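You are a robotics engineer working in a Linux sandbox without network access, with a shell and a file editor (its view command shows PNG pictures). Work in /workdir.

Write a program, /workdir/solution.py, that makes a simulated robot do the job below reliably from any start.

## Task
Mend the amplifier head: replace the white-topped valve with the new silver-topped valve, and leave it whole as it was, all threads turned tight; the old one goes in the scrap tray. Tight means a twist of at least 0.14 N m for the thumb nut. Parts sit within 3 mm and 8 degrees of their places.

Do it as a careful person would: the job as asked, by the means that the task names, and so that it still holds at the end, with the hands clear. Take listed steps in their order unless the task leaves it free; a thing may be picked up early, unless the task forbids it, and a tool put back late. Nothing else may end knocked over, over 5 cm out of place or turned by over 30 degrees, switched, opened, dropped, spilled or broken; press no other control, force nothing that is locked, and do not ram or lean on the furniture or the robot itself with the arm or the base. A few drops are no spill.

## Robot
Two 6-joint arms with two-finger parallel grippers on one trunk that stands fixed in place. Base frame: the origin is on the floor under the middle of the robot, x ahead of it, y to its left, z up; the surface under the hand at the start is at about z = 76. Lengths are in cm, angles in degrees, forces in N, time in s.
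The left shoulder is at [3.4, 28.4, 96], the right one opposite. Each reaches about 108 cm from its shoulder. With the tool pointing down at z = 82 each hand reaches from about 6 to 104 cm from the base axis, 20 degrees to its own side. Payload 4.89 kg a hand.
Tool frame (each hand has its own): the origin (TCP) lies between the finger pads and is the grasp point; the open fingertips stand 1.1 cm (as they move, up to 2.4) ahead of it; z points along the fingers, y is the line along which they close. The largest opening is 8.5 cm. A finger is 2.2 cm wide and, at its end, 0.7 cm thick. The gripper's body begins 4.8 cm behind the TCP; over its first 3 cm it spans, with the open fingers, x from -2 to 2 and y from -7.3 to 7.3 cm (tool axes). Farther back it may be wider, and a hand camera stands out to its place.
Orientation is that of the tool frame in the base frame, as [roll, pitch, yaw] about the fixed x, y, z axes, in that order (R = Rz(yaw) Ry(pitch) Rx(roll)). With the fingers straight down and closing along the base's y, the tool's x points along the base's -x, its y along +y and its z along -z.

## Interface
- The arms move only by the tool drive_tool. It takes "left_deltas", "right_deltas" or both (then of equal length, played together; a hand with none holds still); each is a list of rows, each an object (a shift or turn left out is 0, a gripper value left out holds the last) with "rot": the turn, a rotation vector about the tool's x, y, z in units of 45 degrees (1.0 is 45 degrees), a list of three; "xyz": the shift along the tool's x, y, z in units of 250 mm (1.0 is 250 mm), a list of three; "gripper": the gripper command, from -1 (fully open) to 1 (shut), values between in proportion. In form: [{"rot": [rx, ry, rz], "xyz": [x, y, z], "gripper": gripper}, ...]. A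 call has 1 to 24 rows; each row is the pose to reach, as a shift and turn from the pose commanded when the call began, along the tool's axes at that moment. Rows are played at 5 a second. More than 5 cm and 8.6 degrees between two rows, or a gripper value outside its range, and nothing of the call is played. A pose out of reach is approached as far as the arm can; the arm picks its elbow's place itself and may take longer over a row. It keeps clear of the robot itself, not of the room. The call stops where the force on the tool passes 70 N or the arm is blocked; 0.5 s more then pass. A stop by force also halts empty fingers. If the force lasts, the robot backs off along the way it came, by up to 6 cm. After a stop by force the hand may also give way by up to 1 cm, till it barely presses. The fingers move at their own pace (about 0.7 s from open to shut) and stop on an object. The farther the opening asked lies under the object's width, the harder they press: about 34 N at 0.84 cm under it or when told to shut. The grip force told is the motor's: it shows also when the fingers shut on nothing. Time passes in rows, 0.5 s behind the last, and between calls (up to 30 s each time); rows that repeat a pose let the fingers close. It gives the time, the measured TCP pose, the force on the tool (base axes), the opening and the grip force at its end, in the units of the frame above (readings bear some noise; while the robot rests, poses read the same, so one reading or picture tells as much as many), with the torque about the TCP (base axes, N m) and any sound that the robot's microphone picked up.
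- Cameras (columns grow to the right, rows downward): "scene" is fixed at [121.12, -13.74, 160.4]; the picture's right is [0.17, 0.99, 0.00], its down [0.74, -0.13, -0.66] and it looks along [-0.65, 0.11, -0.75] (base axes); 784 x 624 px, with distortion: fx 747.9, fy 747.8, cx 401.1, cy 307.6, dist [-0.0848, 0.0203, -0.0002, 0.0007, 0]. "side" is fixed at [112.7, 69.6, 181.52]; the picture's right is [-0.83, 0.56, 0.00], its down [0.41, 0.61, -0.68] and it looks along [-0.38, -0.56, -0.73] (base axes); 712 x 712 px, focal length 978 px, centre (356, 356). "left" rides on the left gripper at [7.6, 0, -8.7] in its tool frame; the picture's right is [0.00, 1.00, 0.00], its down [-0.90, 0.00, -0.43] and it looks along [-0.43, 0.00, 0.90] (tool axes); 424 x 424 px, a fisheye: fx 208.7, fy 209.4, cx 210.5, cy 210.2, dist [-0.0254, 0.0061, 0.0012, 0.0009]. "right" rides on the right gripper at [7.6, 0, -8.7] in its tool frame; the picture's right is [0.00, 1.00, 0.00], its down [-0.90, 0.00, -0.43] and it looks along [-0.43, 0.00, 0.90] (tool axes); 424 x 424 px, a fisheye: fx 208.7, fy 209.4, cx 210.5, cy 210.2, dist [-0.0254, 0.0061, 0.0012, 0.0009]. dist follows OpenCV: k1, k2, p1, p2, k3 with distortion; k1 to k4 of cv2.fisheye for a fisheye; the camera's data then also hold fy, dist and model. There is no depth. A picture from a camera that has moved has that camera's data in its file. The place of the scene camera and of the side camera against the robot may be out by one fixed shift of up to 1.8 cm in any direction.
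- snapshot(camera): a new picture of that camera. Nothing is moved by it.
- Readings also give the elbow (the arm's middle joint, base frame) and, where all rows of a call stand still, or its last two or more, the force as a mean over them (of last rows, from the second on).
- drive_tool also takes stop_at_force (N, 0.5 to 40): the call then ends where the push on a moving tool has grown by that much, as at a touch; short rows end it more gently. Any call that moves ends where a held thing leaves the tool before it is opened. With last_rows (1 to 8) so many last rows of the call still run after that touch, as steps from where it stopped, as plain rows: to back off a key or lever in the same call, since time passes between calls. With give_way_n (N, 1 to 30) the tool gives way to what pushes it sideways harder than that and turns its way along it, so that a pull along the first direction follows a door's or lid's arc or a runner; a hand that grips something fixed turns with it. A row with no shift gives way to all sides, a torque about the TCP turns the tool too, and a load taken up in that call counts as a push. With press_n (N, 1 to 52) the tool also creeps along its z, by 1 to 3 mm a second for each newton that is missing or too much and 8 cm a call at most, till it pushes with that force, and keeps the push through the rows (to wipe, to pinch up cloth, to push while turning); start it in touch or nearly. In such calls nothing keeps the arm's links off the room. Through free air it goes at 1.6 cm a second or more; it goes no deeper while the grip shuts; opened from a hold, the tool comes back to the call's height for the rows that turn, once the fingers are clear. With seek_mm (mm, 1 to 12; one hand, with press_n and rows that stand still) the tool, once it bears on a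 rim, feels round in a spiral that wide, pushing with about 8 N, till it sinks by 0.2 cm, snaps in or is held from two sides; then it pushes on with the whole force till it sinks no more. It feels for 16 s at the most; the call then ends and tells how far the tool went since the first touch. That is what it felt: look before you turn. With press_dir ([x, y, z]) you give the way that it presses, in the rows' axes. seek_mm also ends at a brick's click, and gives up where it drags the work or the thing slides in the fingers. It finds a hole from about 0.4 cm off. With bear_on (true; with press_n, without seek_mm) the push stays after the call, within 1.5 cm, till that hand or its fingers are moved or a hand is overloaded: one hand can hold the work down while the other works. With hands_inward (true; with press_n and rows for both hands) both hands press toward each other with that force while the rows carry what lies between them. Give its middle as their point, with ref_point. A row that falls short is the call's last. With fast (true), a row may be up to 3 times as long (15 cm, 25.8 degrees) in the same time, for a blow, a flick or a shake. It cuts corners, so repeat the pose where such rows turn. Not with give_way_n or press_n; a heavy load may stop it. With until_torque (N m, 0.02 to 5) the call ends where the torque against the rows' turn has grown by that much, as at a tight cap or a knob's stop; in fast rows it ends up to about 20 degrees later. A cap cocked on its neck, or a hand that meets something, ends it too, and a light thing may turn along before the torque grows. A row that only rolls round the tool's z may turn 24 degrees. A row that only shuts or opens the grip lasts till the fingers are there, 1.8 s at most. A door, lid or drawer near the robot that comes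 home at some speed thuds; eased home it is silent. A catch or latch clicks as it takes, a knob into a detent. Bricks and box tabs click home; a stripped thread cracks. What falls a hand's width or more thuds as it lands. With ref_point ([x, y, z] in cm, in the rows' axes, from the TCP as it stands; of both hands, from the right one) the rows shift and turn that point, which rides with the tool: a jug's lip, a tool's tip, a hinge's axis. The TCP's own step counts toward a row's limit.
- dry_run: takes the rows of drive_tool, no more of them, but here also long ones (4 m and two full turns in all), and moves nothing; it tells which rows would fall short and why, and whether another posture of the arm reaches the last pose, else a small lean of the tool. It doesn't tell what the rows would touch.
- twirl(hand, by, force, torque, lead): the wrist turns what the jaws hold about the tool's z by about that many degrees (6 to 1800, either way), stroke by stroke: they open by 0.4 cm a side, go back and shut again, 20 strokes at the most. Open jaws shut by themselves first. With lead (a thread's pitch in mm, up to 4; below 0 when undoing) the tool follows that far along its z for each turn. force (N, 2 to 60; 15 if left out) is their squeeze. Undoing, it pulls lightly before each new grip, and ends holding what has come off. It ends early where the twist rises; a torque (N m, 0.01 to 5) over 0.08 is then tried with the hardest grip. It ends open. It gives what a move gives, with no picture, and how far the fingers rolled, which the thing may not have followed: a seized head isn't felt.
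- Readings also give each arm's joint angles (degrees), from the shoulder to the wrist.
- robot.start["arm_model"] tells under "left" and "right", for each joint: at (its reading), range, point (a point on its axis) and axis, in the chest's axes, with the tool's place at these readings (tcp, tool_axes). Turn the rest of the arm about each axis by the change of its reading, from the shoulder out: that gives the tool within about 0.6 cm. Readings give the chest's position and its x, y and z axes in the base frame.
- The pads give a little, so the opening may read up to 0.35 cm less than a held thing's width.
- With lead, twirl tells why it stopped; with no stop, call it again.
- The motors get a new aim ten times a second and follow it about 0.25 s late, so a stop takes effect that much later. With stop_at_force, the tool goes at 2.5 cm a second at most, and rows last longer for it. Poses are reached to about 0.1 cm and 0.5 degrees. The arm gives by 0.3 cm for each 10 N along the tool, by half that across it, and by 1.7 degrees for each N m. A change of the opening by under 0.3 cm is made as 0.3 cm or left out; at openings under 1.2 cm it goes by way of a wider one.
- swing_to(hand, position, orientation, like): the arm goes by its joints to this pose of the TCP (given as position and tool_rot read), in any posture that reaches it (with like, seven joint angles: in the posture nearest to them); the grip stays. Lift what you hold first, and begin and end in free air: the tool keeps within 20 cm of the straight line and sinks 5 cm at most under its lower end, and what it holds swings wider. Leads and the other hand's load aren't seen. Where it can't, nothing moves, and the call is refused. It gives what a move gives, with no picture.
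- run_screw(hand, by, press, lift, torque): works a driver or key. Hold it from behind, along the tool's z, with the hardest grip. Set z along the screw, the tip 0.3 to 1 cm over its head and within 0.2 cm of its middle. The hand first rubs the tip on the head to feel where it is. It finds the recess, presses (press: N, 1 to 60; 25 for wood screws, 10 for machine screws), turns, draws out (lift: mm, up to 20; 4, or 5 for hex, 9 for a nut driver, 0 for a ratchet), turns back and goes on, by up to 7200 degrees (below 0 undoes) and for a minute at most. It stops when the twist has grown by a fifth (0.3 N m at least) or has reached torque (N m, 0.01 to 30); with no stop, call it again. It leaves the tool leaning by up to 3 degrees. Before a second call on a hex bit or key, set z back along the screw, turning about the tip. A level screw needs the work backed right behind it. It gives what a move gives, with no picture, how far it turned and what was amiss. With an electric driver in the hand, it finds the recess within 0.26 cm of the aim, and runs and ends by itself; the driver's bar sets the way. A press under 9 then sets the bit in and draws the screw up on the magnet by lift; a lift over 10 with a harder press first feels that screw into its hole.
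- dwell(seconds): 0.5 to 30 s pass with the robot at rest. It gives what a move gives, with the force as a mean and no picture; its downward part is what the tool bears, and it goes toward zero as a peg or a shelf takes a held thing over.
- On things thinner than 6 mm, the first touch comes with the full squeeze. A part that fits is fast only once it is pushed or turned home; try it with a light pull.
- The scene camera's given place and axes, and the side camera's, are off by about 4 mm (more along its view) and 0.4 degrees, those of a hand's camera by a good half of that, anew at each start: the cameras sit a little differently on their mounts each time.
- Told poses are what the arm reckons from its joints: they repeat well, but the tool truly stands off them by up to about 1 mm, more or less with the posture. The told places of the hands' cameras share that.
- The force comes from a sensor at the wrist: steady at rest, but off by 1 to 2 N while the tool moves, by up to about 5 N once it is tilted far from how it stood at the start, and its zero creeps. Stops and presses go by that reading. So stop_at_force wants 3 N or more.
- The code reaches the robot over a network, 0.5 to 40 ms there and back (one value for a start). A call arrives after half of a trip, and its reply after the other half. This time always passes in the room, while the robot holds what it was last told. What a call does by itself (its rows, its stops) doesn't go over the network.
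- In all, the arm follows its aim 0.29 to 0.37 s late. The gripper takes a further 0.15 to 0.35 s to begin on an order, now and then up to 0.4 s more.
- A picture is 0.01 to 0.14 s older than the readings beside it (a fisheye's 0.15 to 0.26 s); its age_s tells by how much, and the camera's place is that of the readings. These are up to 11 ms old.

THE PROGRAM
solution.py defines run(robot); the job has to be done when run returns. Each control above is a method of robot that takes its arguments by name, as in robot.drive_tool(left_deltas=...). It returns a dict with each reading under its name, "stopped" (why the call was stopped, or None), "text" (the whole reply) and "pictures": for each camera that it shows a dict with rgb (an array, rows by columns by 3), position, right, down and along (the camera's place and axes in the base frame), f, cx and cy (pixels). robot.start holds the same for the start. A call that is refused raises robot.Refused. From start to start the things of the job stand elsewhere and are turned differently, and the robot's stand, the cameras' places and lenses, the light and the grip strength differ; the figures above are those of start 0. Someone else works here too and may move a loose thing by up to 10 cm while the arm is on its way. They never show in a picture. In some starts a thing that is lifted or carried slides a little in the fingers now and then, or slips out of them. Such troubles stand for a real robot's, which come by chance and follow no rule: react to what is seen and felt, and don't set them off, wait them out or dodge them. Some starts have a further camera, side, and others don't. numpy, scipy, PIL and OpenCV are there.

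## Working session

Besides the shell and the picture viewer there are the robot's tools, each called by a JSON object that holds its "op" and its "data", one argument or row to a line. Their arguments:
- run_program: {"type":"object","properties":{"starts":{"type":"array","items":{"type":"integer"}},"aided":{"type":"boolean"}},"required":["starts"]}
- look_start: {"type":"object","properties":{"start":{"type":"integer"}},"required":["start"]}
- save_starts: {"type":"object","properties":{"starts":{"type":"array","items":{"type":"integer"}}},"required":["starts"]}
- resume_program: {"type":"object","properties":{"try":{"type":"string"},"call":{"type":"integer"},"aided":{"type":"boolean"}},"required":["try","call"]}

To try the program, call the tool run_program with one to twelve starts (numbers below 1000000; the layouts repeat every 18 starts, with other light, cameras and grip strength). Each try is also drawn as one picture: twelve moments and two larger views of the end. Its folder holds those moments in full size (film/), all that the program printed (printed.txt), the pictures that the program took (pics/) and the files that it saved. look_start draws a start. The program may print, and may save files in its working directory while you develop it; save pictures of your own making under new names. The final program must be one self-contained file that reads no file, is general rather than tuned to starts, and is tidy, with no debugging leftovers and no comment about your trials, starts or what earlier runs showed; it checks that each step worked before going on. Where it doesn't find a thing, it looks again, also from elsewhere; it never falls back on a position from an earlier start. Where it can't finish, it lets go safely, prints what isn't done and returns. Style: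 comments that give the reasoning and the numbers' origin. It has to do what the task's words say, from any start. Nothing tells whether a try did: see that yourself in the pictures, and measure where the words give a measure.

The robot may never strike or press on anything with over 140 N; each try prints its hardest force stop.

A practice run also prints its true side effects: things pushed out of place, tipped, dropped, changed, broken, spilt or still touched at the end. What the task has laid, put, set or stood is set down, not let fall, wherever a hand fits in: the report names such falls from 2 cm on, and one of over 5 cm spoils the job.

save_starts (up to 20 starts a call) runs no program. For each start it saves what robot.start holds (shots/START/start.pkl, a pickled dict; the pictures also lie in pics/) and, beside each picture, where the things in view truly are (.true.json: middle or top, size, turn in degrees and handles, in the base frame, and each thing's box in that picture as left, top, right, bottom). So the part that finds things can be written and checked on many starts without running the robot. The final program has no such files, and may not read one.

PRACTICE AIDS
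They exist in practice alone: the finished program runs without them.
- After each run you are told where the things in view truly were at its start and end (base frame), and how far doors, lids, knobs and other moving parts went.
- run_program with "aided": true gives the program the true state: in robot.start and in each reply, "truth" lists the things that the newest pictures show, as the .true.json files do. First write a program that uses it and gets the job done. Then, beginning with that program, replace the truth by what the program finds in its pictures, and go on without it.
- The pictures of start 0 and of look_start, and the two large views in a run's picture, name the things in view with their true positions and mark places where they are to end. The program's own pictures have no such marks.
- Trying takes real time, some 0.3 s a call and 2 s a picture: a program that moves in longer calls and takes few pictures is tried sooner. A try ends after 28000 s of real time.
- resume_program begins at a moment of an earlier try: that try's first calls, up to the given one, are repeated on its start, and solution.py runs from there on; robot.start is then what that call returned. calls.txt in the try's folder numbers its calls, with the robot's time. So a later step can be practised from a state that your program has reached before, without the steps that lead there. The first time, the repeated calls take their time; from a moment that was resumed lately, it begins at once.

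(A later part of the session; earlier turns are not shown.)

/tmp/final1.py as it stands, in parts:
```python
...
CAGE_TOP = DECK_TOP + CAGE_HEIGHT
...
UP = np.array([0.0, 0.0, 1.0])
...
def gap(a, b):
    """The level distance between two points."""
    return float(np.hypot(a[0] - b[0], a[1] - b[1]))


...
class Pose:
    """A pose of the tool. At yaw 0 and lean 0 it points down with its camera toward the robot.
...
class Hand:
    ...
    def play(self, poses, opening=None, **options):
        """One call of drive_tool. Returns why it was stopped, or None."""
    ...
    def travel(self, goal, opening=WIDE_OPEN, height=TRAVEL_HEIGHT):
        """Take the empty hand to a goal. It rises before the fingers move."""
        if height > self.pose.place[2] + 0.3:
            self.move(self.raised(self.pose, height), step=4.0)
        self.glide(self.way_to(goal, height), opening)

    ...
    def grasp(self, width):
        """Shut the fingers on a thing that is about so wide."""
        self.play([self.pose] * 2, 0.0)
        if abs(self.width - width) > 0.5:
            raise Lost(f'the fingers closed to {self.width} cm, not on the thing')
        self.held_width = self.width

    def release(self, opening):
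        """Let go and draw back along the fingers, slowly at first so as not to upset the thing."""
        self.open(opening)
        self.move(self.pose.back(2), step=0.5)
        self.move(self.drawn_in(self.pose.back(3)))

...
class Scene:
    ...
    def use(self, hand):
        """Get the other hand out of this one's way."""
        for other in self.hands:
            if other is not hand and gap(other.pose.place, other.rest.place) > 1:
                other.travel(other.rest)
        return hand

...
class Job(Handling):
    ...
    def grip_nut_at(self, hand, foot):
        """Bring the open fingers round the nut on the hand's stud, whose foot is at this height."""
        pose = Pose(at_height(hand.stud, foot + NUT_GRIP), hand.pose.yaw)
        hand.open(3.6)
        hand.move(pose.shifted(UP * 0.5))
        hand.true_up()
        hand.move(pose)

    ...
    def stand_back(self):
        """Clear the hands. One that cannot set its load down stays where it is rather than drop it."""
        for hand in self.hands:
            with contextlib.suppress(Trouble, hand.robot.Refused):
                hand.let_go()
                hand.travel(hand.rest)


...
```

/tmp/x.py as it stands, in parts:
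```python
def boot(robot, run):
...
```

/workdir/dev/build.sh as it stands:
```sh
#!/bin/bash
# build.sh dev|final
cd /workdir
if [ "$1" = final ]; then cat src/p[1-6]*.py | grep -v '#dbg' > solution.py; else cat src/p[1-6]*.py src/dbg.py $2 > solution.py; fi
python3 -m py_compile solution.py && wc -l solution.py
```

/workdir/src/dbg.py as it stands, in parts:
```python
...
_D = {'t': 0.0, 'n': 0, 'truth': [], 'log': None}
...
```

{"op": "run_program", "data": {
  "starts": [108,109,110,111,112,113,114,115,116,117,118,119]
}}

```text
start 108: the program ran to its end; ended at 1110 s after 450 calls; force stops 0; side effects: none; picture: runs/056_start108/film.png
truly, at the start (base frame, cm): valve cage middle [73.5, 0.0, 85.0], turned -90.0 degrees; silver-topped valve middle [73.5, 2.2, 84.2], turned -90.0 degrees; silver-topped valve middle [75.7, 27.7, 77.5], turned -65.0 degrees; thumb nut middle [73.5, 5.4, 89.5], turned -90.0 degrees; thumb nut middle [73.5, -5.4, 89.5], turned -90.0 degrees; white-topped valve middle [73.5, -2.2, 84.2], turned -90.0 degrees; scrap top [73.6, -27.0, 76.4], turned -98.0 degrees; valve holder middle [74.7, 22.4, 77.0], turned -80.0 degrees; scrap tray middle [73.6, -27.0, 77.4], turned -98.0 degrees; amp head middle [72.8, 0.0, 83.1], turned -90.0 degrees
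truly, at the end (base frame, cm): valve cage middle [73.5, -0.1, 85.0], turned -90.0 degrees; silver-topped valve middle [73.5, 2.2, 84.2], turned -90.0 degrees; silver-topped valve middle [73.5, -2.2, 84.2], turned -95.0 degrees; thumb nut middle [73.5, 5.4, 89.5], turned -57.0 degrees; thumb nut middle [73.5, -5.4, 89.5], turned -122.0 degrees; white-topped valve middle [73.5, -27.5, 78.0], turned -132.0 degrees; scrap top [73.6, -27.0, 76.4], turned -98.0 degrees
Done: the new valve is home, the old one is in the tray, and both nuts are tight.

start 109: the program ran to its end; ended at 1046 s after 424 calls; force stops 0; side effects: none; picture: runs/056_start109/film.png
truly, at the start (base frame, cm): valve cage middle [83.5, 5.0, 85.0], turned -90.0 degrees; silver-topped valve middle [83.5, 7.2, 84.2], turned -90.0 degrees; silver-topped valve middle [70.2, 24.6, 77.6], turned -163.0 degrees; thumb nut middle [83.5, 10.4, 89.5], turned -90.0 degrees; thumb nut middle [83.5, -0.4, 89.5], turned -90.0 degrees; white-topped valve middle [83.5, 2.8, 84.2], turned -90.0 degrees; scrap top [83.7, -19.8, 76.4], turned -55.0 degrees; valve holder middle [78.3, 29.1, 77.0], turned -85.0 degrees; amp head middle [82.8, 5.0, 83.1], turned -90.0 degrees
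truly, at the end (base frame, cm): valve cage middle [83.5, 5.0, 85.0], turned -89.0 degrees; silver-topped valve middle [83.5, 7.2, 84.2], turned -90.0 degrees; silver-topped valve middle [83.5, 2.8, 84.2], turned -42.0 degrees; thumb nut middle [83.5, 10.4, 89.5], turned -137.0 degrees; thumb nut middle [83.5, -0.4, 89.5], turned -105.0 degrees; white-topped valve middle [84.1, -20.2, 78.0], turned -80.0 degrees; scrap top [83.7, -19.8, 76.4], turned -55.0 degrees
Done: the new valve is home, the old one is in the tray, and both nuts are tight.

start 110: the program ran to its end; ended at 1067 s after 412 calls; force stops 0; side effects: none; picture: runs/056_start110/film.png
truly, at the start (base frame, cm): valve cage middle [78.5, -5.0, 85.0], turned -90.0 degrees; silver-topped valve middle [78.5, -2.8, 84.2], turned -90.0 degrees; silver-topped valve middle [73.7, 17.5, 77.5], turned -52.0 degrees; thumb nut middle [78.5, 0.4, 89.5], turned -90.0 degrees; thumb nut middle [78.5, -10.4, 89.5], turned -90.0 degrees; white-topped valve middle [78.5, -7.2, 84.2], turned -90.0 degrees; scrap top [79.1, -32.6, 76.4], turned -128.0 degrees; scrap tray middle [79.1, -32.6, 77.4], turned -128.0 degrees; cross screwdriver middle [95.0, -31.0, 77.5], turned -82.0 degrees; amp head middle [77.8, -5.0, 83.1], turned -90.0 degrees
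truly, at the end (base frame, cm): valve cage middle [78.5, -4.9, 85.0], turned -90.0 degrees; silver-topped valve middle [78.5, -2.8, 84.2], turned -90.0 degrees; silver-topped valve middle [78.5, -7.2, 84.2], turned 142.0 degrees; thumb nut middle [78.5, 0.4, 89.5], turned -69.0 degrees; thumb nut middle [78.5, -10.4, 89.5], turned -122.0 degrees; white-topped valve middle [79.0, -32.9, 78.0], turned -46.0 degrees; scrap top [79.1, -32.6, 76.4], turned -128.0 degrees
Done: the new valve is home, the old one is in the tray, and both nuts are tight.

start 111: the program ran to its end; ended at 1193 s after 468 calls; force stops 0; side effects: none; picture: runs/056_start111/film.png
truly, at the start (base frame, cm): valve cage middle [68.5, -5.0, 85.0], turned -90.0 degrees; silver-topped valve middle [68.5, -2.8, 84.2], turned -90.0 degrees; silver-topped valve middle [69.5, 27.1, 77.6], turned 137.0 degrees; thumb nut middle [68.5, 0.4, 89.5], turned -90.0 degrees; thumb nut middle [68.5, -10.4, 89.5], turned -90.0 degrees; white-topped valve middle [68.5, -7.2, 84.2], turned -90.0 degrees; scrap top [71.0, -32.5, 76.4], turned -73.0 degrees; scrap tray middle [71.0, -32.5, 77.4], turned -73.0 degrees; amp head middle [67.8, -5.0, 83.1], turned -90.0 degrees; cross screwdriver middle [85.0, -31.0, 77.5], turned -82.0 degrees; valve holder middle [69.0, 18.5, 77.0], turned -90.0 degrees; flat screwdriver middle [90.5, -31.0, 77.5], turned -86.0 degrees
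truly, at the end (base frame, cm): valve cage middle [68.5, -5.1, 85.0], turned -90.0 degrees; silver-topped valve middle [68.5, -2.8, 84.2], turned -90.0 degrees; silver-topped valve middle [68.5, -7.2, 84.2], turned 138.0 degrees; thumb nut middle [68.5, 0.4, 89.5], turned -74.0 degrees; thumb nut middle [68.5, -10.4, 89.5], turned -127.0 degrees; white-topped valve middle [71.3, -33.2, 78.0], turned -35.0 degrees; scrap top [71.0, -32.5, 76.4], turned -73.0 degrees; scrap tray middle [71.0, -32.5, 77.4], turned -73.0 degrees
truly, parts that move: polisher switch turns from -24 (shut) to 24 (open) degrees: -24 at the start, -24 to -24 on the way, -24 at the end
Done: the new valve is home, the old one is in the tray, and both nuts are tight.

start 112: the program ran to its end; ended at 1075 s after 466 calls; force stops 0; side effects: none; picture: runs/056_start112/film.png
truly, at the start (base frame, cm): valve cage middle [53.5, 0.0, 85.0], turned -90.0 degrees; silver-topped valve middle [53.5, 2.2, 84.2], turned -90.0 degrees; silver-topped valve middle [58.0, 30.4, 77.6], turned -127.0 degrees; thumb nut middle [53.5, 5.4, 89.5], turned -90.0 degrees; thumb nut middle [53.5, -5.4, 89.5], turned -90.0 degrees; white-topped valve middle [53.5, -2.2, 84.2], turned -90.0 degrees; scrap top [48.2, -28.1, 76.4], turned -63.0 degrees; valve holder middle [54.0, 23.5, 77.0], turned -90.0 degrees; amp head middle [52.8, 0.0, 83.1], turned -90.0 degrees; cross screwdriver middle [70.0, -26.0, 77.5], turned -82.0 degrees; scrap tray middle [48.2, -28.1, 77.4], turned -63.0 degrees; flat screwdriver middle [75.5, -26.0, 77.5], turned -86.0 degrees; sanding block middle [72.0, -3.0, 77.3], turned -20.0 degrees
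truly, at the end (base frame, cm): valve cage middle [53.5, 0.0, 85.0], turned -90.0 degrees; silver-topped valve middle [53.5, 2.2, 84.2], turned -90.0 degrees; silver-topped valve middle [53.5, -2.2, 84.2], turned -50.0 degrees; thumb nut middle [53.5, 5.4, 89.5], turned -62.0 degrees; thumb nut middle [53.5, -5.4, 89.5], turned 173.0 degrees; white-topped valve middle [47.6, -28.9, 77.9], turned -145.0 degrees; scrap top [48.2, -28.1, 76.4], turned -63.0 degrees; scrap tray middle [48.2, -28.1, 77.4], turned -63.0 degrees; valve holder middle [54.0, 23.5, 77.0], turned -90.0 degrees; guitar pick middle [68.1, 60.8, 76.1], turned 60.0 degrees; buffing cloth middle [75.3, 37.8, 76.3], its own corners [[64.6, 47.4, 76.3], [65.4, 27.8, 76.3], [85.3, 28.5, 76.3], [84.5, 48.2, 76.3]], 100% lying open; cross screwdriver middle [70.0, -26.0, 77.5], turned -82.0 degrees
Done: the new valve is home, the old one is in the tray, and both nuts are tight.

start 113: the program ran to its end; ended at 1017 s after 411 calls; force stops 0; side effects: none; picture: runs/056_start113/film.png
truly, at the start (base frame, cm): valve cage middle [73.5, 0.0, 85.0], turned -90.0 degrees; silver-topped valve middle [73.5, 2.2, 84.2], turned -90.0 degrees; silver-topped valve middle [74.0, 32.5, 77.5], turned -36.0 degrees; thumb nut middle [73.5, 5.4, 89.5], turned -90.0 degrees; thumb nut middle [73.5, -5.4, 89.5], turned -90.0 degrees; white-topped valve middle [73.5, -2.2, 84.2], turned -90.0 degrees; scrap top [66.3, -24.6, 76.4], turned -115.0 degrees; scrap tray middle [66.3, -24.6, 77.4], turned -115.0 degrees; valve holder middle [74.0, 23.5, 77.0], turned -90.0 degrees; amp head middle [72.8, 0.0, 83.1], turned -90.0 degrees
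truly, at the end (base frame, cm): valve cage middle [73.5, 0.1, 85.0], turned -90.0 degrees; silver-topped valve middle [73.5, 2.2, 84.2], turned -90.0 degrees; silver-topped valve middle [73.5, -2.2, 84.2], turned 138.0 degrees; thumb nut middle [73.5, 5.4, 89.5], turned -60.0 degrees; thumb nut middle [73.5, -5.4, 89.5], turned -123.0 degrees; white-topped valve middle [65.7, -24.7, 78.0], turned -177.0 degrees; scrap top [66.3, -24.6, 76.4], turned -115.0 degrees; scrap tray middle [66.3, -24.6, 77.4], turned -115.0 degrees
Done: the new valve is home, the old one is in the tray, and both nuts are tight.

start 114: the program ran to its end; ended at 1018 s after 425 calls; force stops 0; side effects: none; picture: runs/056_start114/film.png
truly, at the start (base frame, cm): valve cage middle [63.5, 0.0, 85.0], turned -90.0 degrees; silver-topped valve middle [63.5, 2.2, 84.2], turned -90.0 degrees; silver-topped valve middle [70.0, 29.0, 77.6], turned -145.0 degrees; thumb nut middle [63.5, 5.4, 89.5], turned -90.0 degrees; thumb nut middle [63.5, -5.4, 89.5], turned -90.0 degrees; white-topped valve middle [63.5, -2.2, 84.2], turned -90.0 degrees; scrap top [55.8, -26.4, 76.4], turned -74.0 degrees; scrap tray middle [55.8, -26.4, 77.4], turned -74.0 degrees; amp head middle [62.8, 0.0, 83.1], turned -90.0 degrees; valve holder middle [64.0, 23.5, 77.0], turned -90.0 degrees
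truly, at the end (base frame, cm): valve cage middle [63.5, 0.0, 85.0], turned -90.0 degrees; silver-topped valve middle [63.5, 2.2, 84.2], turned -90.0 degrees; silver-topped valve middle [63.5, -2.2, 84.2], turned 176.0 degrees; thumb nut middle [63.5, 5.4, 89.5], turned -142.0 degrees; thumb nut middle [63.5, -5.4, 89.5], turned -96.0 degrees; white-topped valve middle [55.0, -26.2, 77.9], turned -170.0 degrees; scrap top [55.8, -26.4, 76.4], turned -74.0 degrees; scrap tray middle [55.8, -26.4, 77.4], turned -74.0 degrees; valve holder middle [64.0, 23.5, 77.0], turned -90.0 degrees
Done: the new valve is home, the old one is in the tray, and both nuts are tight.

start 115: the program ran to its end; ended at 1009 s after 411 calls; force stops 0; side effects: none; picture: runs/056_start115/film.png
truly, at the start (base frame, cm): valve cage middle [63.5, 0.0, 85.0], turned -90.0 degrees; silver-topped valve middle [63.5, 2.2, 84.2], turned -90.0 degrees; silver-topped valve middle [53.4, 23.0, 77.5], turned 172.0 degrees; thumb nut middle [63.5, 5.4, 89.5], turned -90.0 degrees; thumb nut middle [63.5, -5.4, 89.5], turned -90.0 degrees; white-topped valve middle [63.5, -2.2, 84.2], turned -90.0 degrees; scrap top [69.6, -28.9, 76.4], turned -87.0 degrees; valve holder middle [59.8, 26.5, 77.0], turned -95.0 degrees; amp head middle [62.8, 0.0, 83.1], turned -90.0 degrees; scrap tray middle [69.6, -28.9, 77.4], turned -87.0 degrees; cross screwdriver middle [80.0, -26.0, 77.5], turned -82.0 degrees
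truly, at the end (base frame, cm): valve cage middle [63.5, 0.0, 85.0], turned -90.0 degrees; silver-topped valve middle [63.5, 2.2, 84.2], turned -90.0 degrees; silver-topped valve middle [63.5, -2.2, 84.2], turned 37.0 degrees; thumb nut middle [63.5, 5.4, 89.5], turned -62.0 degrees; thumb nut middle [63.5, -5.4, 89.5], turned -102.0 degrees; white-topped valve middle [69.8, -29.2, 78.0], turned -59.0 degrees; scrap top [69.6, -28.9, 76.4], turned -87.0 degrees; valve holder middle [59.8, 26.5, 77.0], turned -95.0 degrees; scrap tray middle [69.6, -28.9, 77.4], turned -87.0 degrees
Done: the new valve is home, the old one is in the tray, and both nuts are tight.

start 116: the program ran to its end; ended at 1031 s after 426 calls; force stops 0; side effects: none; picture: runs/056_start116/film.png
truly, at the start (base frame, cm): valve cage middle [78.5, -5.0, 85.0], turned -90.0 degrees; silver-topped valve middle [78.5, -2.8, 84.2], turned -90.0 degrees; silver-topped valve middle [70.6, 14.4, 77.6], turned 157.0 degrees; thumb nut middle [78.5, 0.4, 89.5], turned -90.0 degrees; thumb nut middle [78.5, -10.4, 89.5], turned -90.0 degrees; white-topped valve middle [78.5, -7.2, 84.2], turned -90.0 degrees; scrap top [77.0, -31.3, 76.4], turned -71.0 degrees
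truly, at the end (base frame, cm): valve cage middle [78.5, -5.0, 85.0], turned -90.0 degrees; silver-topped valve middle [78.5, -2.8, 84.2], turned -90.0 degrees; silver-topped valve middle [78.5, -7.2, 84.2], turned -37.0 degrees; thumb nut middle [78.5, 0.4, 89.5], turned -138.0 degrees; thumb nut middle [78.5, -10.4, 89.5], turned -128.0 degrees; white-topped valve middle [77.4, -31.9, 78.0], turned -12.0 degrees; scrap top [77.0, -31.3, 76.4], turned -71.0 degrees
Done: the new valve is home, the old one is in the tray, and both nuts are tight.

start 117: the program ran to its end; ended at 1097 s after 427 calls; force stops 0; side effects: none; picture: runs/056_start117/film.png
truly, at the start (base frame, cm): valve cage middle [78.5, -5.0, 85.0], turned -90.0 degrees; silver-topped valve middle [78.5, -2.8, 84.2], turned -90.0 degrees; silver-topped valve middle [84.1, 20.7, 77.6], turned -179.0 degrees; thumb nut middle [78.5, 0.4, 89.5], turned -90.0 degrees; thumb nut middle [78.5, -10.4, 89.5], turned -90.0 degrees; white-topped valve middle [78.5, -7.2, 84.2], turned -90.0 degrees; scrap top [82.9, -27.8, 76.4], turned -88.0 degrees; scrap tray middle [82.9, -27.8, 77.4], turned -88.0 degrees; valve holder middle [76.7, 15.4, 77.0], turned -110.0 degrees
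truly, at the end (base frame, cm): valve cage middle [78.5, -5.0, 85.0], turned -90.0 degrees; silver-topped valve middle [78.5, -2.8, 84.2], turned -90.0 degrees; silver-topped valve middle [78.5, -7.2, 84.2], turned 14.0 degrees; thumb nut middle [78.5, 0.4, 89.5], turned -51.0 degrees; thumb nut middle [78.5, -10.4, 89.5], turned -127.0 degrees; white-topped valve middle [82.7, -28.5, 78.0], turned -153.0 degrees; scrap top [82.9, -27.8, 76.4], turned -88.0 degrees
Done: the new valve is home, the old one is in the tray, and both nuts are tight.

start 118: the program ran to its end; ended at 1096 s after 433 calls; force stops 0; side effects: none; picture: runs/056_start118/film.png
truly, at the start (base frame, cm): valve cage middle [78.5, 5.0, 85.0], turned -90.0 degrees; silver-topped valve middle [78.5, 7.2, 84.2], turned -90.0 degrees; silver-topped valve middle [80.9, 25.4, 77.5], turned -171.0 degrees; thumb nut middle [78.5, 10.4, 89.5], turned -90.0 degrees; thumb nut middle [78.5, -0.4, 89.5], turned -90.0 degrees; white-topped valve middle [78.5, 2.8, 84.2], turned -90.0 degrees; scrap top [75.5, -22.1, 76.4], turned -87.0 degrees; scrap tray middle [75.5, -22.1, 77.4], turned -87.0 degrees; valve holder middle [76.4, 31.1, 77.0], turned -105.0 degrees
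truly, at the end (base frame, cm): valve cage middle [78.5, 4.9, 85.0], turned -90.0 degrees; silver-topped valve middle [78.5, 7.2, 84.2], turned -90.0 degrees; silver-topped valve middle [78.5, 2.8, 84.2], turned -50.0 degrees; thumb nut middle [78.5, 10.4, 89.5], turned -56.0 degrees; thumb nut middle [78.5, -0.4, 89.5], turned -112.0 degrees; white-topped valve middle [76.2, -22.6, 78.0], turned -7.0 degrees; scrap top [75.5, -22.1, 76.4], turned -87.0 degrees
Done: the new valve is home, the old one is in the tray, and both nuts are tight.

start 119: the program ran to its end; ended at 1065 s after 413 calls; force stops 0; side effects: none; picture: runs/056_start119/film.png
truly, at the start (base frame, cm): valve cage middle [83.5, -5.0, 85.0], turned -90.0 degrees; silver-topped valve middle [83.5, -2.8, 84.2], turned -90.0 degrees; silver-topped valve middle [75.3, 17.6, 77.5], turned -165.0 degrees; thumb nut middle [83.5, 0.4, 89.5], turned -90.0 degrees; thumb nut middle [83.5, -10.4, 89.5], turned -90.0 degrees; white-topped valve middle [83.5, -7.2, 84.2], turned -90.0 degrees; scrap top [88.7, -31.6, 76.4], turned -81.0 degrees
truly, at the end (base frame, cm): valve cage middle [83.4, -4.9, 85.0], turned -90.0 degrees; silver-topped valve middle [83.5, -2.8, 84.2], turned -90.0 degrees; silver-topped valve middle [83.4, -7.2, 84.2], turned -16.0 degrees; thumb nut middle [83.5, 0.4, 89.5], turned -62.0 degrees; thumb nut middle [83.5, -10.4, 89.5], turned -128.0 degrees; white-topped valve middle [89.5, -31.9, 77.9], turned -6.0 degrees; scrap top [88.7, -31.6, 76.4], turned -81.0 degrees
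truly, parts that move: polisher switch turns from -24 (shut) to 24 (open) degrees: -24 at the start, -24 to -24 on the way, -24 at the end
Done: the new valve is home, the old one is in the tray, and both nuts are tight.
```

```bash
cd /workdir; for s in 108 109 110 111 112 113 114 115 116 117 118 119; do echo -n "$s: "; awk '{c=substr($4,1,3); if(c=="sna")printf "s"; else if(c=="twi")printf "T"; else if(c=="dry")printf "|"}' runs/056_start$s/calls.txt | sed 's/^s\{14,18\}/~/'; echo; done; tail -1 runs/056_start113/calls.txt
cat > dev/x7.py <<'E'
def run(robot):
    job = boot(robot, '034_start36')
    for h in job.hands: h.studs = np.array([[73.5, -5.4, 90.1], [73.5, 5.4, 90.1]])
    def yaw(h):
        robot.snapshot(camera='scene')
        return [t['yaw'] for t in _D['truth'] if t['name'].startswith('thumb') and gap(t['centre'], h.stud) < 1]
    for h, way in ((job.left, -1), (job.right, 1)):
        job.use(h).travel(Pose(h.stud + UP * 6), 3.6); job.grip_nut_at(h, CAGE_TOP)
        m0 = h.reply[h.name + '_moment'][2]; print(h.name, 'way', way, 'before', yaw(h))
        h.grasp(2.2); m0 = h.reply[h.name + '_moment'][2]
        out = []
        for k in range(8):
            h.play([replace(h.pose, yaw=h.pose.yaw + way * 0.7)] * 3)
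            out.append((round(h.reply[h.name + '_moment'][2] - m0, 2), yaw(h)))
            if abs(out[-1][0]) > 0.3: break
        print(out); h.release(3.6)
    job.stand_back()
E
cat dev/pre.py dev/x7.py > /tmp/x.py; dev/build.sh dev /tmp/x.py
```

```text
108: ~sTT|TT|||ssss|ssssss|ssss|s|s|sTTT|sTTT
109: ~sTT|TT|||ssss|ss|ssss|s|s|sTTT|sTTT
110: ~sTT|TT|||ssss|ss|ssss|s|s|sTTT|sTTT
111: ~sTT|TT|||ssss|ss|ssss|ssss|ssss|s|s|sTTT|sTTT
112: ~sTT|TT|||ssss|ss|ssss|||||||||s|ssss|s|s|sTTT|sTTT
113: ~sTT|TT|||ssss|ss|ssss|s|s|sTTT|sTTT
114: ~sTT|TT|||ssss|ss|ssss|s|s|sTTT|sTTT
115: ~sTT|TT|||ssss|ss|ssss|s|s|sTTT|sTTT
116: ~sTT|TT|||ssss|ss|ssss|s|s|sTTT|sTTT
117: ~sTT|TT|||ssss|ss|ssss|s|s|sTTT|sTTT
118: ~sTT|TT|||ssss|ss|s|ssss|s|s|sTTT|sTTT
119: ~sTT|TT|||ssss|ss|ssss|s|s|sTTT|sTTT
411 1016.9 s drive_tool
1777 solution.py
```

{"op": "resume_program", "data": {
  "try": "056_start113",
  "call": 411,
  "aided": true
}}

```text
start 113: the program ran to its end; ended at 1071 s after 53 calls; force stops 0; side effects: none; picture: runs/057_start113/film.png
truly, at the start (base frame, cm): valve cage middle [73.5, 0.0, 85.0], turned -90.0 degrees; silver-topped valve middle [73.5, 2.2, 84.2], turned -90.0 degrees; silver-topped valve middle [74.0, 32.5, 77.5], turned -36.0 degrees; thumb nut middle [73.5, 5.4, 89.5], turned -90.0 degrees; thumb nut middle [73.5, -5.4, 89.5], turned -90.0 degrees; white-topped valve middle [73.5, -2.2, 84.2], turned -90.0 degrees; scrap top [66.3, -24.6, 76.4], turned -115.0 degrees; scrap tray middle [66.3, -24.6, 77.4], turned -115.0 degrees; valve holder middle [74.0, 23.5, 77.0], turned -90.0 degrees; amp head middle [72.8, 0.0, 83.1], turned -90.0 degrees
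truly, at the end (base frame, cm): valve cage middle [73.5, 0.1, 85.0], turned -90.0 degrees; silver-topped valve middle [73.5, 2.2, 84.2], turned -90.0 degrees; silver-topped valve middle [73.5, -2.2, 84.2], turned 138.0 degrees; thumb nut middle [73.5, 5.4, 89.5], turned -62.0 degrees; thumb nut middle [73.5, -5.4, 89.5], turned -121.0 degrees; white-topped valve middle [65.7, -24.7, 78.0], turned -177.0 degrees; scrap top [66.3, -24.6, 76.4], turned -115.0 degrees; scrap tray middle [66.3, -24.6, 77.4], turned -115.0 degrees
left way -1 before [-60.0]
[(0.28, [-60.0]), (0.23, [-60.0]), (0.25, [-61.0]), (0.3, [-61.0]), (0.24, [-61.0]), (0.2, [-62.0]), (0.2, [-62.0]), (0.26, [-62.0])]
right way 1 before [-123.0]
[(-0.13, [-123.0]), (-0.17, [-122.0]), (-0.18, [-122.0]), (-0.16, [-122.0]), (-0.12, [-121.0]), (-0.06, [-121.0]), (-0.17, [-121.0]), (-0.2, [-121.0])]
```

```bash
cd /workdir; cp /tmp/final1.py solution.py; cmp solution.py runs/056_start113/solution.py && echo restored
```

```text
restored
```

View /workdir/runs/056_start111/film.png

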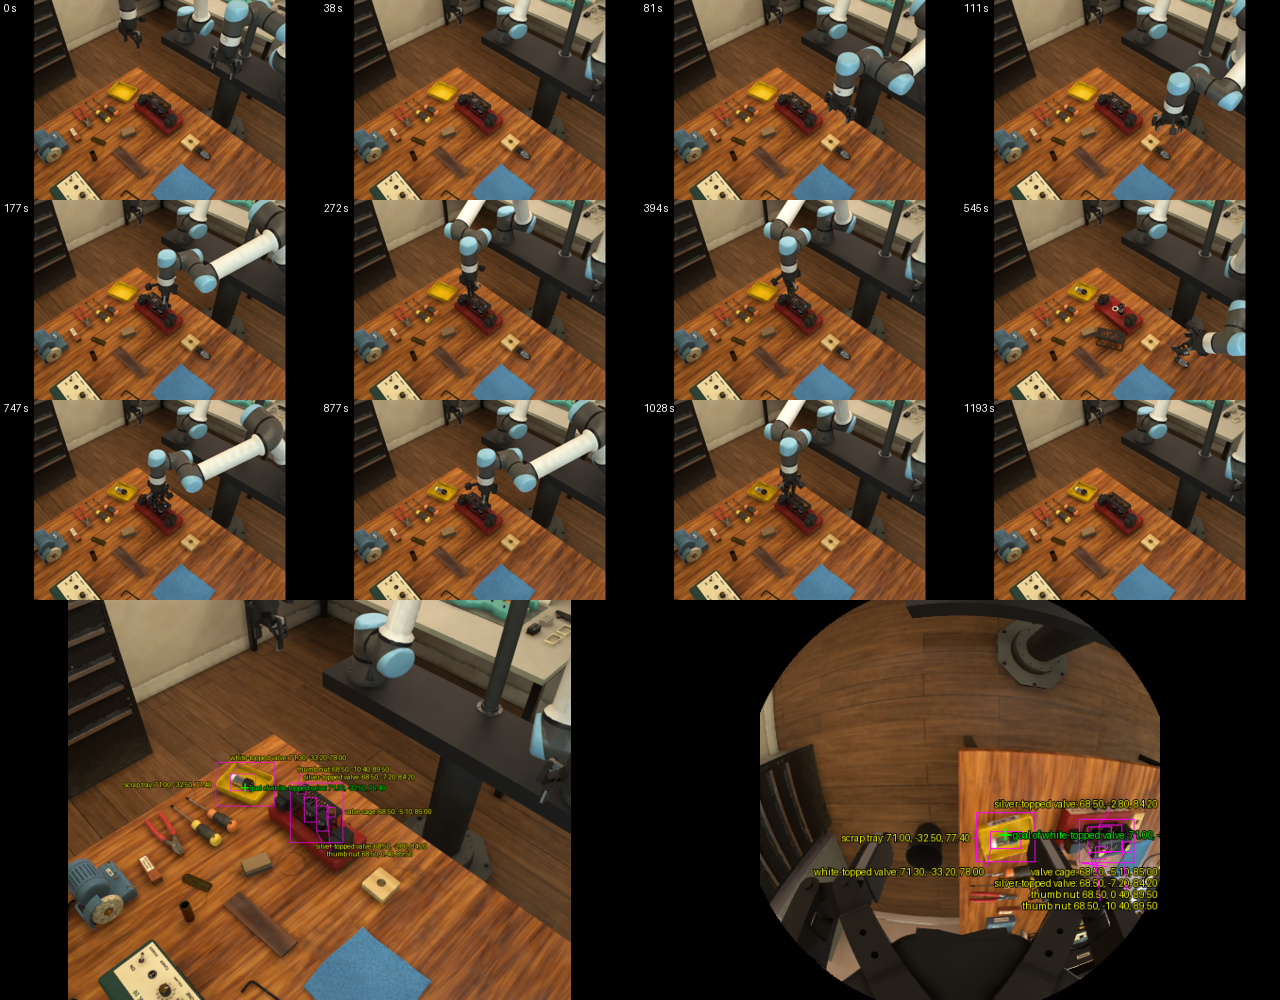

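```bash
cd /workdir && cmp solution.py /tmp/final1.py && echo SAME && wc -l solution.py && ls runs | tail -20 && grep -n "open(\|truth\|imwrite\|pickle" solution.py | head
```

```text
SAME
1627 solution.py
049_start39
050_start42
051_start43
052_start49
053_start53
054_start42
055_start49
056_start108
056_start109
056_start110
056_start111
056_start112
056_start113
056_start114
056_start115
056_start116
056_start117
056_start118
056_start119
057_start113
749:    def open(self, opening):
762:        self.open(opening)
1170:        hand.open(hold.opening)
1348:        hand.open(opening)
1379:            hand.open(3.2)
1391:        hand.open(3.6)
1448:        hand.open(3.6)
```

```bash
cd /workdir && sed -n 1,420p solution.py
```

```text
"""Swap the amplifier head's white-topped valve for the new silver-topped one.

Order of work: both thumb nuts off, cage off, old valve into the scrap tray, new valve stood
upright and pushed home, cage on, both nuts on and tight.

Only the hand cameras are used. They err together with the tool they ride on, and the error of
their mounts is worked out at the start by looking at the nuts from several sides. Heights and
seats are settled by touch. Units: cm, degrees, N, N m; base frame unless noted.
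"""
import contextlib
import copy
import itertools
from dataclasses import dataclass, replace
from functools import cache, cached_property

import cv2
import numpy as np
from scipy import ndimage, optimize
from scipy.spatial.transform import Rotation

TABLE = 76.0              # the bench top, as the task gives it

# The parts' measures (heights in the base frame, with the parts in their places).
DECK_TOP = TABLE + 5.0
CAGE_LENGTH, CAGE_WIDTH, CAGE_HEIGHT = 13.4, 5.6, 8.0
CAGE_TOP = DECK_TOP + CAGE_HEIGHT
NUT_RADIUS, NUT_HEIGHT = 1.1, 1.1
NUT_TOP = CAGE_TOP + NUT_HEIGHT
STUD_TOP = TABLE + 14.2
STUD_OFFSET = 5.4         # studs and sockets lie on the amp's long axis, so far from its middle
SOCKET_OFFSET = 2.2
VALVE_LENGTH, GLASS_RADIUS, BASE_RADIUS, PINS_RADIUS = 8.0, 1.4, 1.6, 0.95
VALVE_TOP = TABLE + 12.2
TRAY_LENGTH, TRAY_WIDTH, TRAY_FLOOR = 14.0, 11.0, TABLE + 0.4
THREAD_PITCH_MM = 1.0

UP = np.array([0.0, 0.0, 1.0])


class Trouble(Exception):
    """A step could not be done."""


class Again(Trouble):
    """A try has failed, and the thing has been put down for the next."""


class Lost(Again):
    """A thing is not in the fingers, or not where it was seen."""


# ------------------------------------------------------------------------------------ geometry

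def turn(axis, degrees):
    return Rotation.from_euler(axis, degrees, degrees=True).as_matrix()


def heading(degrees):
    """The level unit vector with this bearing."""
    return np.array([np.cos(np.radians(degrees)), np.sin(np.radians(degrees)), 0.0])


def bearing(vector):
    return float(np.degrees(np.arctan2(vector[1], vector[0])))


def wrap(degrees, period=360.0):
    return (degrees + period / 2) % period - period / 2


def at_height(point, z):
    return np.array([point[0], point[1], z], float)


def gap(a, b):
    """The level distance between two points."""
    return float(np.hypot(a[0] - b[0], a[1] - b[1]))


def lathe(*profile):
    """Points on a body of revolution about z, from (radius, height) pairs."""
    a = np.linspace(0, 2 * np.pi, 24, endpoint=False)
    return np.vstack([np.c_[r * np.cos(a), r * np.sin(a), np.full(a.size, h)] for r, h in profile])


def block(length, width, low, high, x=0.0, y=0.0):
    """Points on the top and the bottom of a box that stands over (x, y)."""
    return np.array([[x + along * length / 2, y + across * width / 2, z]
                     for along in np.linspace(-1, 1, 7) for across in (-1, 0, 1) for z in (low, high)])


def foot_of(points):
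    """The point under the middle of a body, level with its lowest."""
    return at_height((points.min(axis=0) + points.max(axis=0)) / 2, points[:, 2].min())


@dataclass(frozen=True, eq=False)
class Shape:
    """A body at rest, as a union of convex parts. Its origin is on its foot."""
    parts: list
    period: float = 180   # it looks the same after this turn about the vertical; 0 if round
    face: list = None     # the parts that show its colour, if not all do
    holes: tuple = ()     # round holes in its top, which place it finely: middle and radius
    grips: tuple = ()     # where the pads take it, closing along y: x, z and its width there
    heads: tuple = ()     # if it is not upright: the bearings that a quarter turn may bring to the top

    def tipped(self, axis, degrees, **changes):
        """The same body, come to rest on another side."""
        rotation = turn(axis, degrees)
        foot = foot_of(np.vstack(self.parts) @ rotation.T)
        parts, face = ([part @ rotation.T - foot for part in group] for group in (self.parts, self.face or self.parts))
        return Shape(parts, **{'face': face, **changes})


@dataclass(frozen=True)
class Thing:
    shape: Shape
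    place: np.ndarray
    yaw: float = 0.0
    score: float = 0.0    # how well its outline fitted the picture, at most 1
    seated: bool = False  # in its place on the amp, where nobody moves it

    def point(self, local):
        return self.place + np.asarray(local) @ turn('z', self.yaw).T

    def parts(self):
        return [self.point(part) for part in self.shape.parts]

    def face(self):
        return [self.point(part) for part in self.shape.face or self.shape.parts]

    @cached_property
    def points(self):
        return np.vstack(self.parts())

    @cached_property
    def top(self):
        return self.points[:, 2].max()

    def distance(self, points):
        """How far points are from the boxes round this thing's parts."""
        local = (points - self.place) @ turn('z', self.yaw)
        return np.min([np.linalg.norm(local - local.clip(part.min(axis=0), part.max(axis=0)), axis=-1)
                       for part in self.shape.parts], axis=0)


@dataclass(frozen=True)
class Pose:
    """A pose of the tool. At yaw 0 and lean 0 it points down with its camera toward the robot.

    A lean tips it about the line along which the fingers close, the wrist going toward the yaw's
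    heading. The yaw is not wrapped, so that it also tells which way round the wrist is wound.
    """
    place: np.ndarray
    yaw: float = 0.0
    lean: float = 0.0

    @property
    def axes(self):
        return turn('z', self.yaw) @ np.diag([-1.0, 1.0, -1.0]) @ turn('y', self.lean)

    def shifted(self, shift):
        return replace(self, place=self.place + shift)

    def at(self, z):
        return replace(self, place=at_height(self.place, z))

    def back(self, distance):
        """Drawn back along the fingers."""
        return self.shifted(-distance * self.axes[:, 2])

    def toward(self, other, share):
        return Pose(*(a + (b - a) * share for a, b in
                      ((self.place, other.place), (self.yaw, other.yaw), (self.lean, other.lean))))


# --------------------------------------------------------------------------------------- shapes

# Seen from above, the glass mirrors the bench and only the dome shows the valve's own colour.
STANDING_VALVE = Shape([lathe((PINS_RADIUS, 0.0), (PINS_RADIUS, 1.0)), lathe((BASE_RADIUS, 1.0), (BASE_RADIUS, 2.9)),
                        lathe((GLASS_RADIUS, 2.9), (GLASS_RADIUS, 7.0), (1.15, 7.6), (0.6, VALVE_LENGTH))],
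                       0, [lathe((1.35, 7.2), (1.0, 7.8), (0.6, VALVE_LENGTH))], grips=[(0.0, 5.6, 2 * GLASS_RADIUS)])
LYING_VALVE = STANDING_VALVE.tipped('y', 90, period=360, face=None, heads=[0], grips=[
    *((x, 1.55, 2 * GLASS_RADIUS) for x in (1.2, 0.3, 2.2)), (-1.9, 1.55, 2 * BASE_RADIUS)])

# A nut's sides mirror the bench, too. Its grips let the fingertips end 0.2 cm over its foot; the one
# off its middle is for when it lies by a wall.
NUT = Shape([lathe((0.0, 0.0), (NUT_RADIUS, 0.0), (NUT_RADIUS, NUT_HEIGHT))], 0, [lathe((NUT_RADIUS, NUT_HEIGHT))],
            holes=[((0.0, 0.0, NUT_HEIGHT), 0.27)], grips=[(x, 0.9, 2 * NUT_RADIUS) for x in (0.0, 0.5)])
# It is turned over by way of its rim, in the corner of slanted pads so that these clear the bench.
NUT_UPSIDE_DOWN = replace(NUT, heads=range(0, 360, 45), grips=[NUT.grips[0], (0.15, 1.4, 2 * NUT_RADIUS)])
NUT_ON_RIM = NUT.tipped('y', 90, face=None, heads=[0], grips=[(x, 1.4, 2 * NUT_RADIUS) for x in (0.0, 0.7)])

# Of the cage there show the lid, the frame round its open bottom and the bars between them.
CAGE_FRAME = [block(CAGE_LENGTH, CAGE_WIDTH, CAGE_HEIGHT - 1.4, CAGE_HEIGHT),
              *(block(CAGE_LENGTH, 0.3, 0.0, 0.55, y=y) for y in (-2.65, 2.65)),
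              *(block(0.3, CAGE_WIDTH, 0.0, 0.55, x=x) for x in (-6.55, 6.55)),
              *(block(0.3, 0.3, 0.0, CAGE_HEIGHT, x, y) for x in (-6.55, 6.55) for y in (-2.65, 2.65)),
              *(block(0.1, 0.1, 0.0, CAGE_HEIGHT, x, y) for x in (-6.55, 6.55) for y in (-0.85, 0.85)),
              *(block(0.1, 0.1, 0.0, CAGE_HEIGHT, x, y)
                for x in (-4.3, -3.25, -1.1, 0, 1.1, 3.25, 4.3) for y in (-2.65, 2.65))]
CAGE = Shape([block(CAGE_LENGTH, CAGE_WIDTH, 0.0, CAGE_HEIGHT)], 180, CAGE_FRAME, grips=[(0.0, 6.3, CAGE_WIDTH)],
             holes=[((x, 0.0, CAGE_HEIGHT), 0.42) for x in (-STUD_OFFSET, STUD_OFFSET)])
# It is too long to be gripped endwise, so from its side or its back it is righted by way of its end.
CAGE_ON_END = CAGE.tipped('y', 90, period=360, heads=[0], grips=[(2.8, 10.0, CAGE_WIDTH)])
CAGE_ON_SIDE = CAGE.tipped('x', 90, period=360, heads=[0, 180], grips=[(x, 4.8, CAGE_HEIGHT) for x in (0.0, 2.5, -2.5)])
CAGE_ON_BACK = CAGE.tipped('x', 180, heads=[0, 180], grips=[(x, 7.0, CAGE_WIDTH) for x in (0.0, 2.5, -2.5)])

HOLDER = Shape([block(7.0, 7.0, 0.0, 2.0)], 90, grips=[(0.0, 1.2, 7.0)])
TRAY = Shape([wall for one in (-1, 1) for wall in (block(TRAY_LENGTH, 0.3, 0.0, 2.8, y=one * (TRAY_WIDTH - 0.3) / 2),
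                                                   block(0.3, TRAY_WIDTH, 0.0, 2.8, x=one * (TRAY_LENGTH - 0.3) / 2))],
             180, [block(TRAY_LENGTH, TRAY_WIDTH, 0.0, 2.8)])

# The amp's fixed parts, about the middle between its studs: x to the robot's left, y toward the robot.
CHASSIS = Shape([block(26.0, 11.0, 0.0, DECK_TOP - TABLE), block(12.0, 1.4, 1.5, 3.5, 4.0, 6.2)])   # with its knobs
TRANSFORMERS = {'right': Shape([block(4.3, 6.0, 0.0, 4.15)]), 'left': Shape([block(4.3, 6.0, 0.0, 5.15)])}
STUD = Shape([block(0.6, 0.6, 0.0, STUD_TOP - DECK_TOP)])

# -------------------------------------------------------------------------------------- vision

class View:
    """A picture of a hand camera, with the camera's pose and lens."""

    def __init__(self, picture):
        self.picture = picture
        self.position = np.array(picture['position'], float)
        self.axes = np.array([picture['right'], picture['down'], picture['along']], float).T
        smooth = cv2.GaussianBlur(picture['rgb'].astype(np.float32), (0, 0), 0.6)     # takes out the grain
        # Exposure differs from picture to picture: scale it so that the bench's wood has a chroma of 100.
        hue, chroma, _ = tints(smooth[::4, ::4].copy())
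        wood = chroma[(np.abs(hue - 25) < 10) & (chroma > 40)]
        self.rgb = smooth * 100 / (np.percentile(wood, 70) if wood.size > 100 else 100)

    def mounted(self, error):
        """This view with its told pose corrected: a shift and a turn (degrees) in the camera's axes."""
        view = copy.copy(self)
        view.position = self.position + self.axes @ error[:3]
        view.axes = self.axes @ Rotation.from_rotvec(error[3:], degrees=True).as_matrix()
        return view

    def angles(self, points):
        """Fisheye picture coordinates of points, in focal lengths from the centre."""
        x, y, z = np.moveaxis((np.asarray(points, float) - self.position) @ self.axes, -1, 0)
        r = np.hypot(x, y) + 1e-9
        theta = np.arctan2(r, z)
        scale = theta * np.polyval([*self.picture['dist'][::-1], 1.0], theta ** 2) / r
        return x * scale, y * scale

    def sees(self, points):
        """Whether points lie in the picture and clear of the open gripper that fills its foot."""
        a, b = self.angles(points)
        between_fingers = (np.abs(a) < 0.27) & (b < 0.55)
        return (np.maximum(np.abs(a), np.abs(b)) < 0.99) & (np.hypot(a, b) < 1.08) & ((b < 0.13) | between_fingers)

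    def colours(self, points):
        """The colours at a two-dimensional array of points."""
        a, b = self.angles(points)
        p = self.picture
        return cv2.remap(self.rgb, (p['cx'] + p['f'] * a).astype(np.float32),
                         (p['cy'] + p['fy'] * b).astype(np.float32), cv2.INTER_CUBIC).clip(0, None)

    def cast(self, points, z):
        """Where the sight lines through points meet the level plane at z."""
        rays = points - self.position
        return self.position + rays * ((z - self.position[2]) / np.minimum(rays[..., 2:], -1e-3))


class Patch:
    """A square of a level plane, cut into cells: rows run along x, columns along y."""

    def __init__(self, centre, half, cell):
        self.centre, self.cell, self.n = np.asarray(centre, float), cell, int(np.ceil(half / cell))
        steps = np.arange(-self.n, self.n + 1) * cell
        x, y = np.meshgrid(steps, steps, indexing='ij')
        self.points = self.centre + np.dstack([x, y, np.zeros_like(x)])

    def point(self, row, column):
        return self.centre + np.array([row - self.n, column - self.n, 0.0]) * self.cell

    def index(self, points):
        """The rows and the columns of the cells under points."""
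        return tuple(np.round((points - self.centre)[:, :2] / self.cell + self.n).astype(int).clip(0, 2 * self.n).T)

    def cover(self, parts, view=None):
        """The cells that convex parts hide from a view, or without one that they stand over."""
        size = 2 * self.n + 1
        mask = np.zeros((3 * size, 3 * size), np.uint8)                # drawn finer, for true edges
        for part in parts:
            flat = part if view is None else view.cast(part, self.centre[2])
            cells = np.clip((flat - self.centre)[:, 1::-1] / self.cell + self.n, -2000, 2000)
            cv2.fillConvexPoly(mask, cv2.convexHull(np.round(3 * cells + 1).astype(np.int32)), 255)
        return cv2.resize(mask, (size, size), interpolation=cv2.INTER_AREA).astype(np.float32) / 255


def ramp(value, no, yes):
    """-1 at no, 1 at yes and in proportion between."""
    return np.clip(2 * (value - no) / (yes - no) - 1, -1, 1)


def tints(rgb):
    """Hue (degrees, -180 to 180), chroma (largest less smallest channel) and value (the largest)."""
    hue, _, value = np.moveaxis(cv2.cvtColor(rgb, cv2.COLOR_RGB2HSV), -1, 0)
    return wrap(hue), np.ptp(rgb, axis=-1), value


# Each colour test gives -1 (no) to 1 (yes). Its limits lie between these typical colours:
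#            bench   deck   tray   holder  brass   floor, cork   cage, valve   white top
#   hue        25      3     52      45    32-45       30
#   chroma   70-120   90    150      80    40-150     30-55      under 20      under 45
#   value     130    120    210     210    60-220      70         30-100       160-220

def is_red(rgb):
    hue, chroma, _ = tints(rgb)
    return np.minimum(ramp(np.abs(hue), 16, 9), ramp(chroma, 20, 40))


def is_yellow(rgb):
    hue, chroma, _ = tints(rgb)
    return np.minimum(ramp(np.abs(hue - 55), 21, 14), ramp(chroma, 45, 70))


def is_pale(rgb):
    hue, chroma, value = tints(rgb)
    return np.minimum.reduce([ramp(np.abs(hue - 55), 25, 19), ramp(chroma / (value + 1), 0.72, 0.6),
                              ramp(value, 90, 130)])


def is_grey(rgb):
    _, chroma, value = tints(rgb)
    return np.minimum(ramp(chroma, 60, 20), np.maximum(ramp(value, 170, 130), ramp(chroma, 30, 15)))


def is_white(rgb):
    _, chroma, value = tints(rgb)
    return np.minimum(ramp(value - chroma, 70, 120), ramp(chroma / (value + 1), 0.38, 0.28))


def is_grey_or_white(rgb):
    return np.maximum(is_grey(rgb), is_white(rgb))


def is_brass(rgb):
    """Dull brass is only a little yellower than wood, whose hue is 18 + value / 17, give or take 2."""
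    hue, chroma, value = tints(rgb)
    return np.minimum.reduce([ramp(hue - 18 - value / 17, 2, 6), ramp(hue, 73, 65),
                              ramp(chroma / (value + 15), 0.3, 0.5)])


def is_bench(rgb):
    """Cork is 4 degrees or more yellower than the wood round it, and greyer."""
    hue, chroma, value = tints(rgb)
    tint, wood = hue - value / 17, (np.abs(hue - 25) < 10) & (chroma > 62)
    return np.minimum.reduce([ramp(np.abs(tint - np.median(tint[wood])), 5.5, 2.5), ramp(chroma, 56, 70),
                              ramp(chroma / (value + 1), 0.45, 0.55)])


def in_sight(view, patch, hidden):
    """1 over a patch, but 0 where the gripper or one of the known things is in the way."""
    parts = [part for thing in hidden for part in thing.parts()]
    return view.sees(patch.points) * (1 - patch.cover(parts, view))


def evidence(view, patch, colour, hidden=()):
    """A colour test over a patch; 0 where there is no telling."""
    return (colour(view.colours(patch.points)) * in_sight(view, patch, hidden)).astype(np.float32)


def vertex(before, peak, after):
    """Where the parabola through three even samples peaks, in steps from the middle one."""
    return float(np.clip((before - after) / (2 * min(before - 2 * peak + after, -1e-9)), -0.5, 0.5))


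def outline_scores(view, guess, colour, slack, turns, cell, hidden):
    """For each turn and shift of a thing: how well its outline has the colour just inside and none just
    outside (at most 1), and what share of the outline is in sight."""
    centre = at_height(guess.place, guess.face()[0][:, 2].mean())
    outline = view.cast(np.vstack(guess.face()), centre[2]) - centre
    stencil = Patch(centre, np.hypot(outline[:, 0], outline[:, 1]).max() + 9 * cell, cell)
    patch = Patch(centre, (stencil.n + slack - 0.5) * cell, cell)
    shown = in_sight(view, patch, hidden).astype(np.float32)
    picture = colour(view.colours(patch.points)).astype(np.float32) * shown
    scores = []
    for change in turns:
        mask = stencil.cover(replace(guess, yaw=guess.yaw + change).face(), view)
        rim = cv2.GaussianBlur(mask, (0, 0), 0.8) - cv2.GaussianBlur(mask, (0, 0), 3.5)
        rim /= np.abs(rim).sum()
        scores.append([cv2.matchTemplate(a, b, cv2.TM_CCORR) for a, b in ((picture, rim), (shown, np.abs(rim)))])
    return np.swapaxes(scores, 0, 1)


def match_outline(views, guess, colour, reach, turns, cell, hidden):
    """Slide and turn a thing till its outline suits all the views best."""
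    slack = int(np.ceil(reach / cell))
    scores, shown = np.mean([outline_scores(view, guess, colour, slack, turns, cell, hidden) for view in views], axis=0)
    best = np.unravel_index(scores.argmax(), scores.shape)
    fine = np.array(best, float)
    for axis, i in enumerate(best):
        if 0 < i < scores.shape[axis] - 1:
            fine[axis] += vertex(*(scores[best[:axis] + (i + k,) + best[axis + 1:]] for k in (-1, 0, 1)))
    shift = np.array([fine[1] - slack, fine[2] - slack, 0.0]) * cell
    change = np.interp(fine[0], np.arange(len(turns)), turns)
    # A thing that is partly hidden is judged by the rest, if that is most of it.
    return Thing(guess.shape, guess.place + shift, guess.yaw + change, float(scores[best] / max(shown[best], 0.7)))


def fit(views, guess, colour, hidden, reach):
    """The thing that lies within reach of a guess, turned any way: first roughly, then finely."""
    period = guess.shape.period
    rough = match_outline(views, guess, colour, reach, np.arange(0, max(period, 1), 7.5), 0.2, hidden)
    fine = match_outline(views, rough, colour, 0.6, np.arange(-8, 9, 2) if period else [0], 0.08, hidden)
    if fine.shape.holes:                                 # the one most nearly under the camera
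        middle, radius = min(((fine.point(local), radius) for local, radius in fine.shape.holes),
                             key=lambda hole: gap(hole[0], views[0].position))
        fine = replace(fine, place=fine.place + fit_disc(views[0], middle, radius, 0.4)[0] - middle)
    return replace(fine, score=rough.score)              # the rough score depends less on the sharpness


def search(view, shape, colour, hidden, around, most, half=24.0):
    """Fits of a shape at the spots round a place on its floor that show most of its colour, the best first."""
    face = shape.face or shape.parts
```

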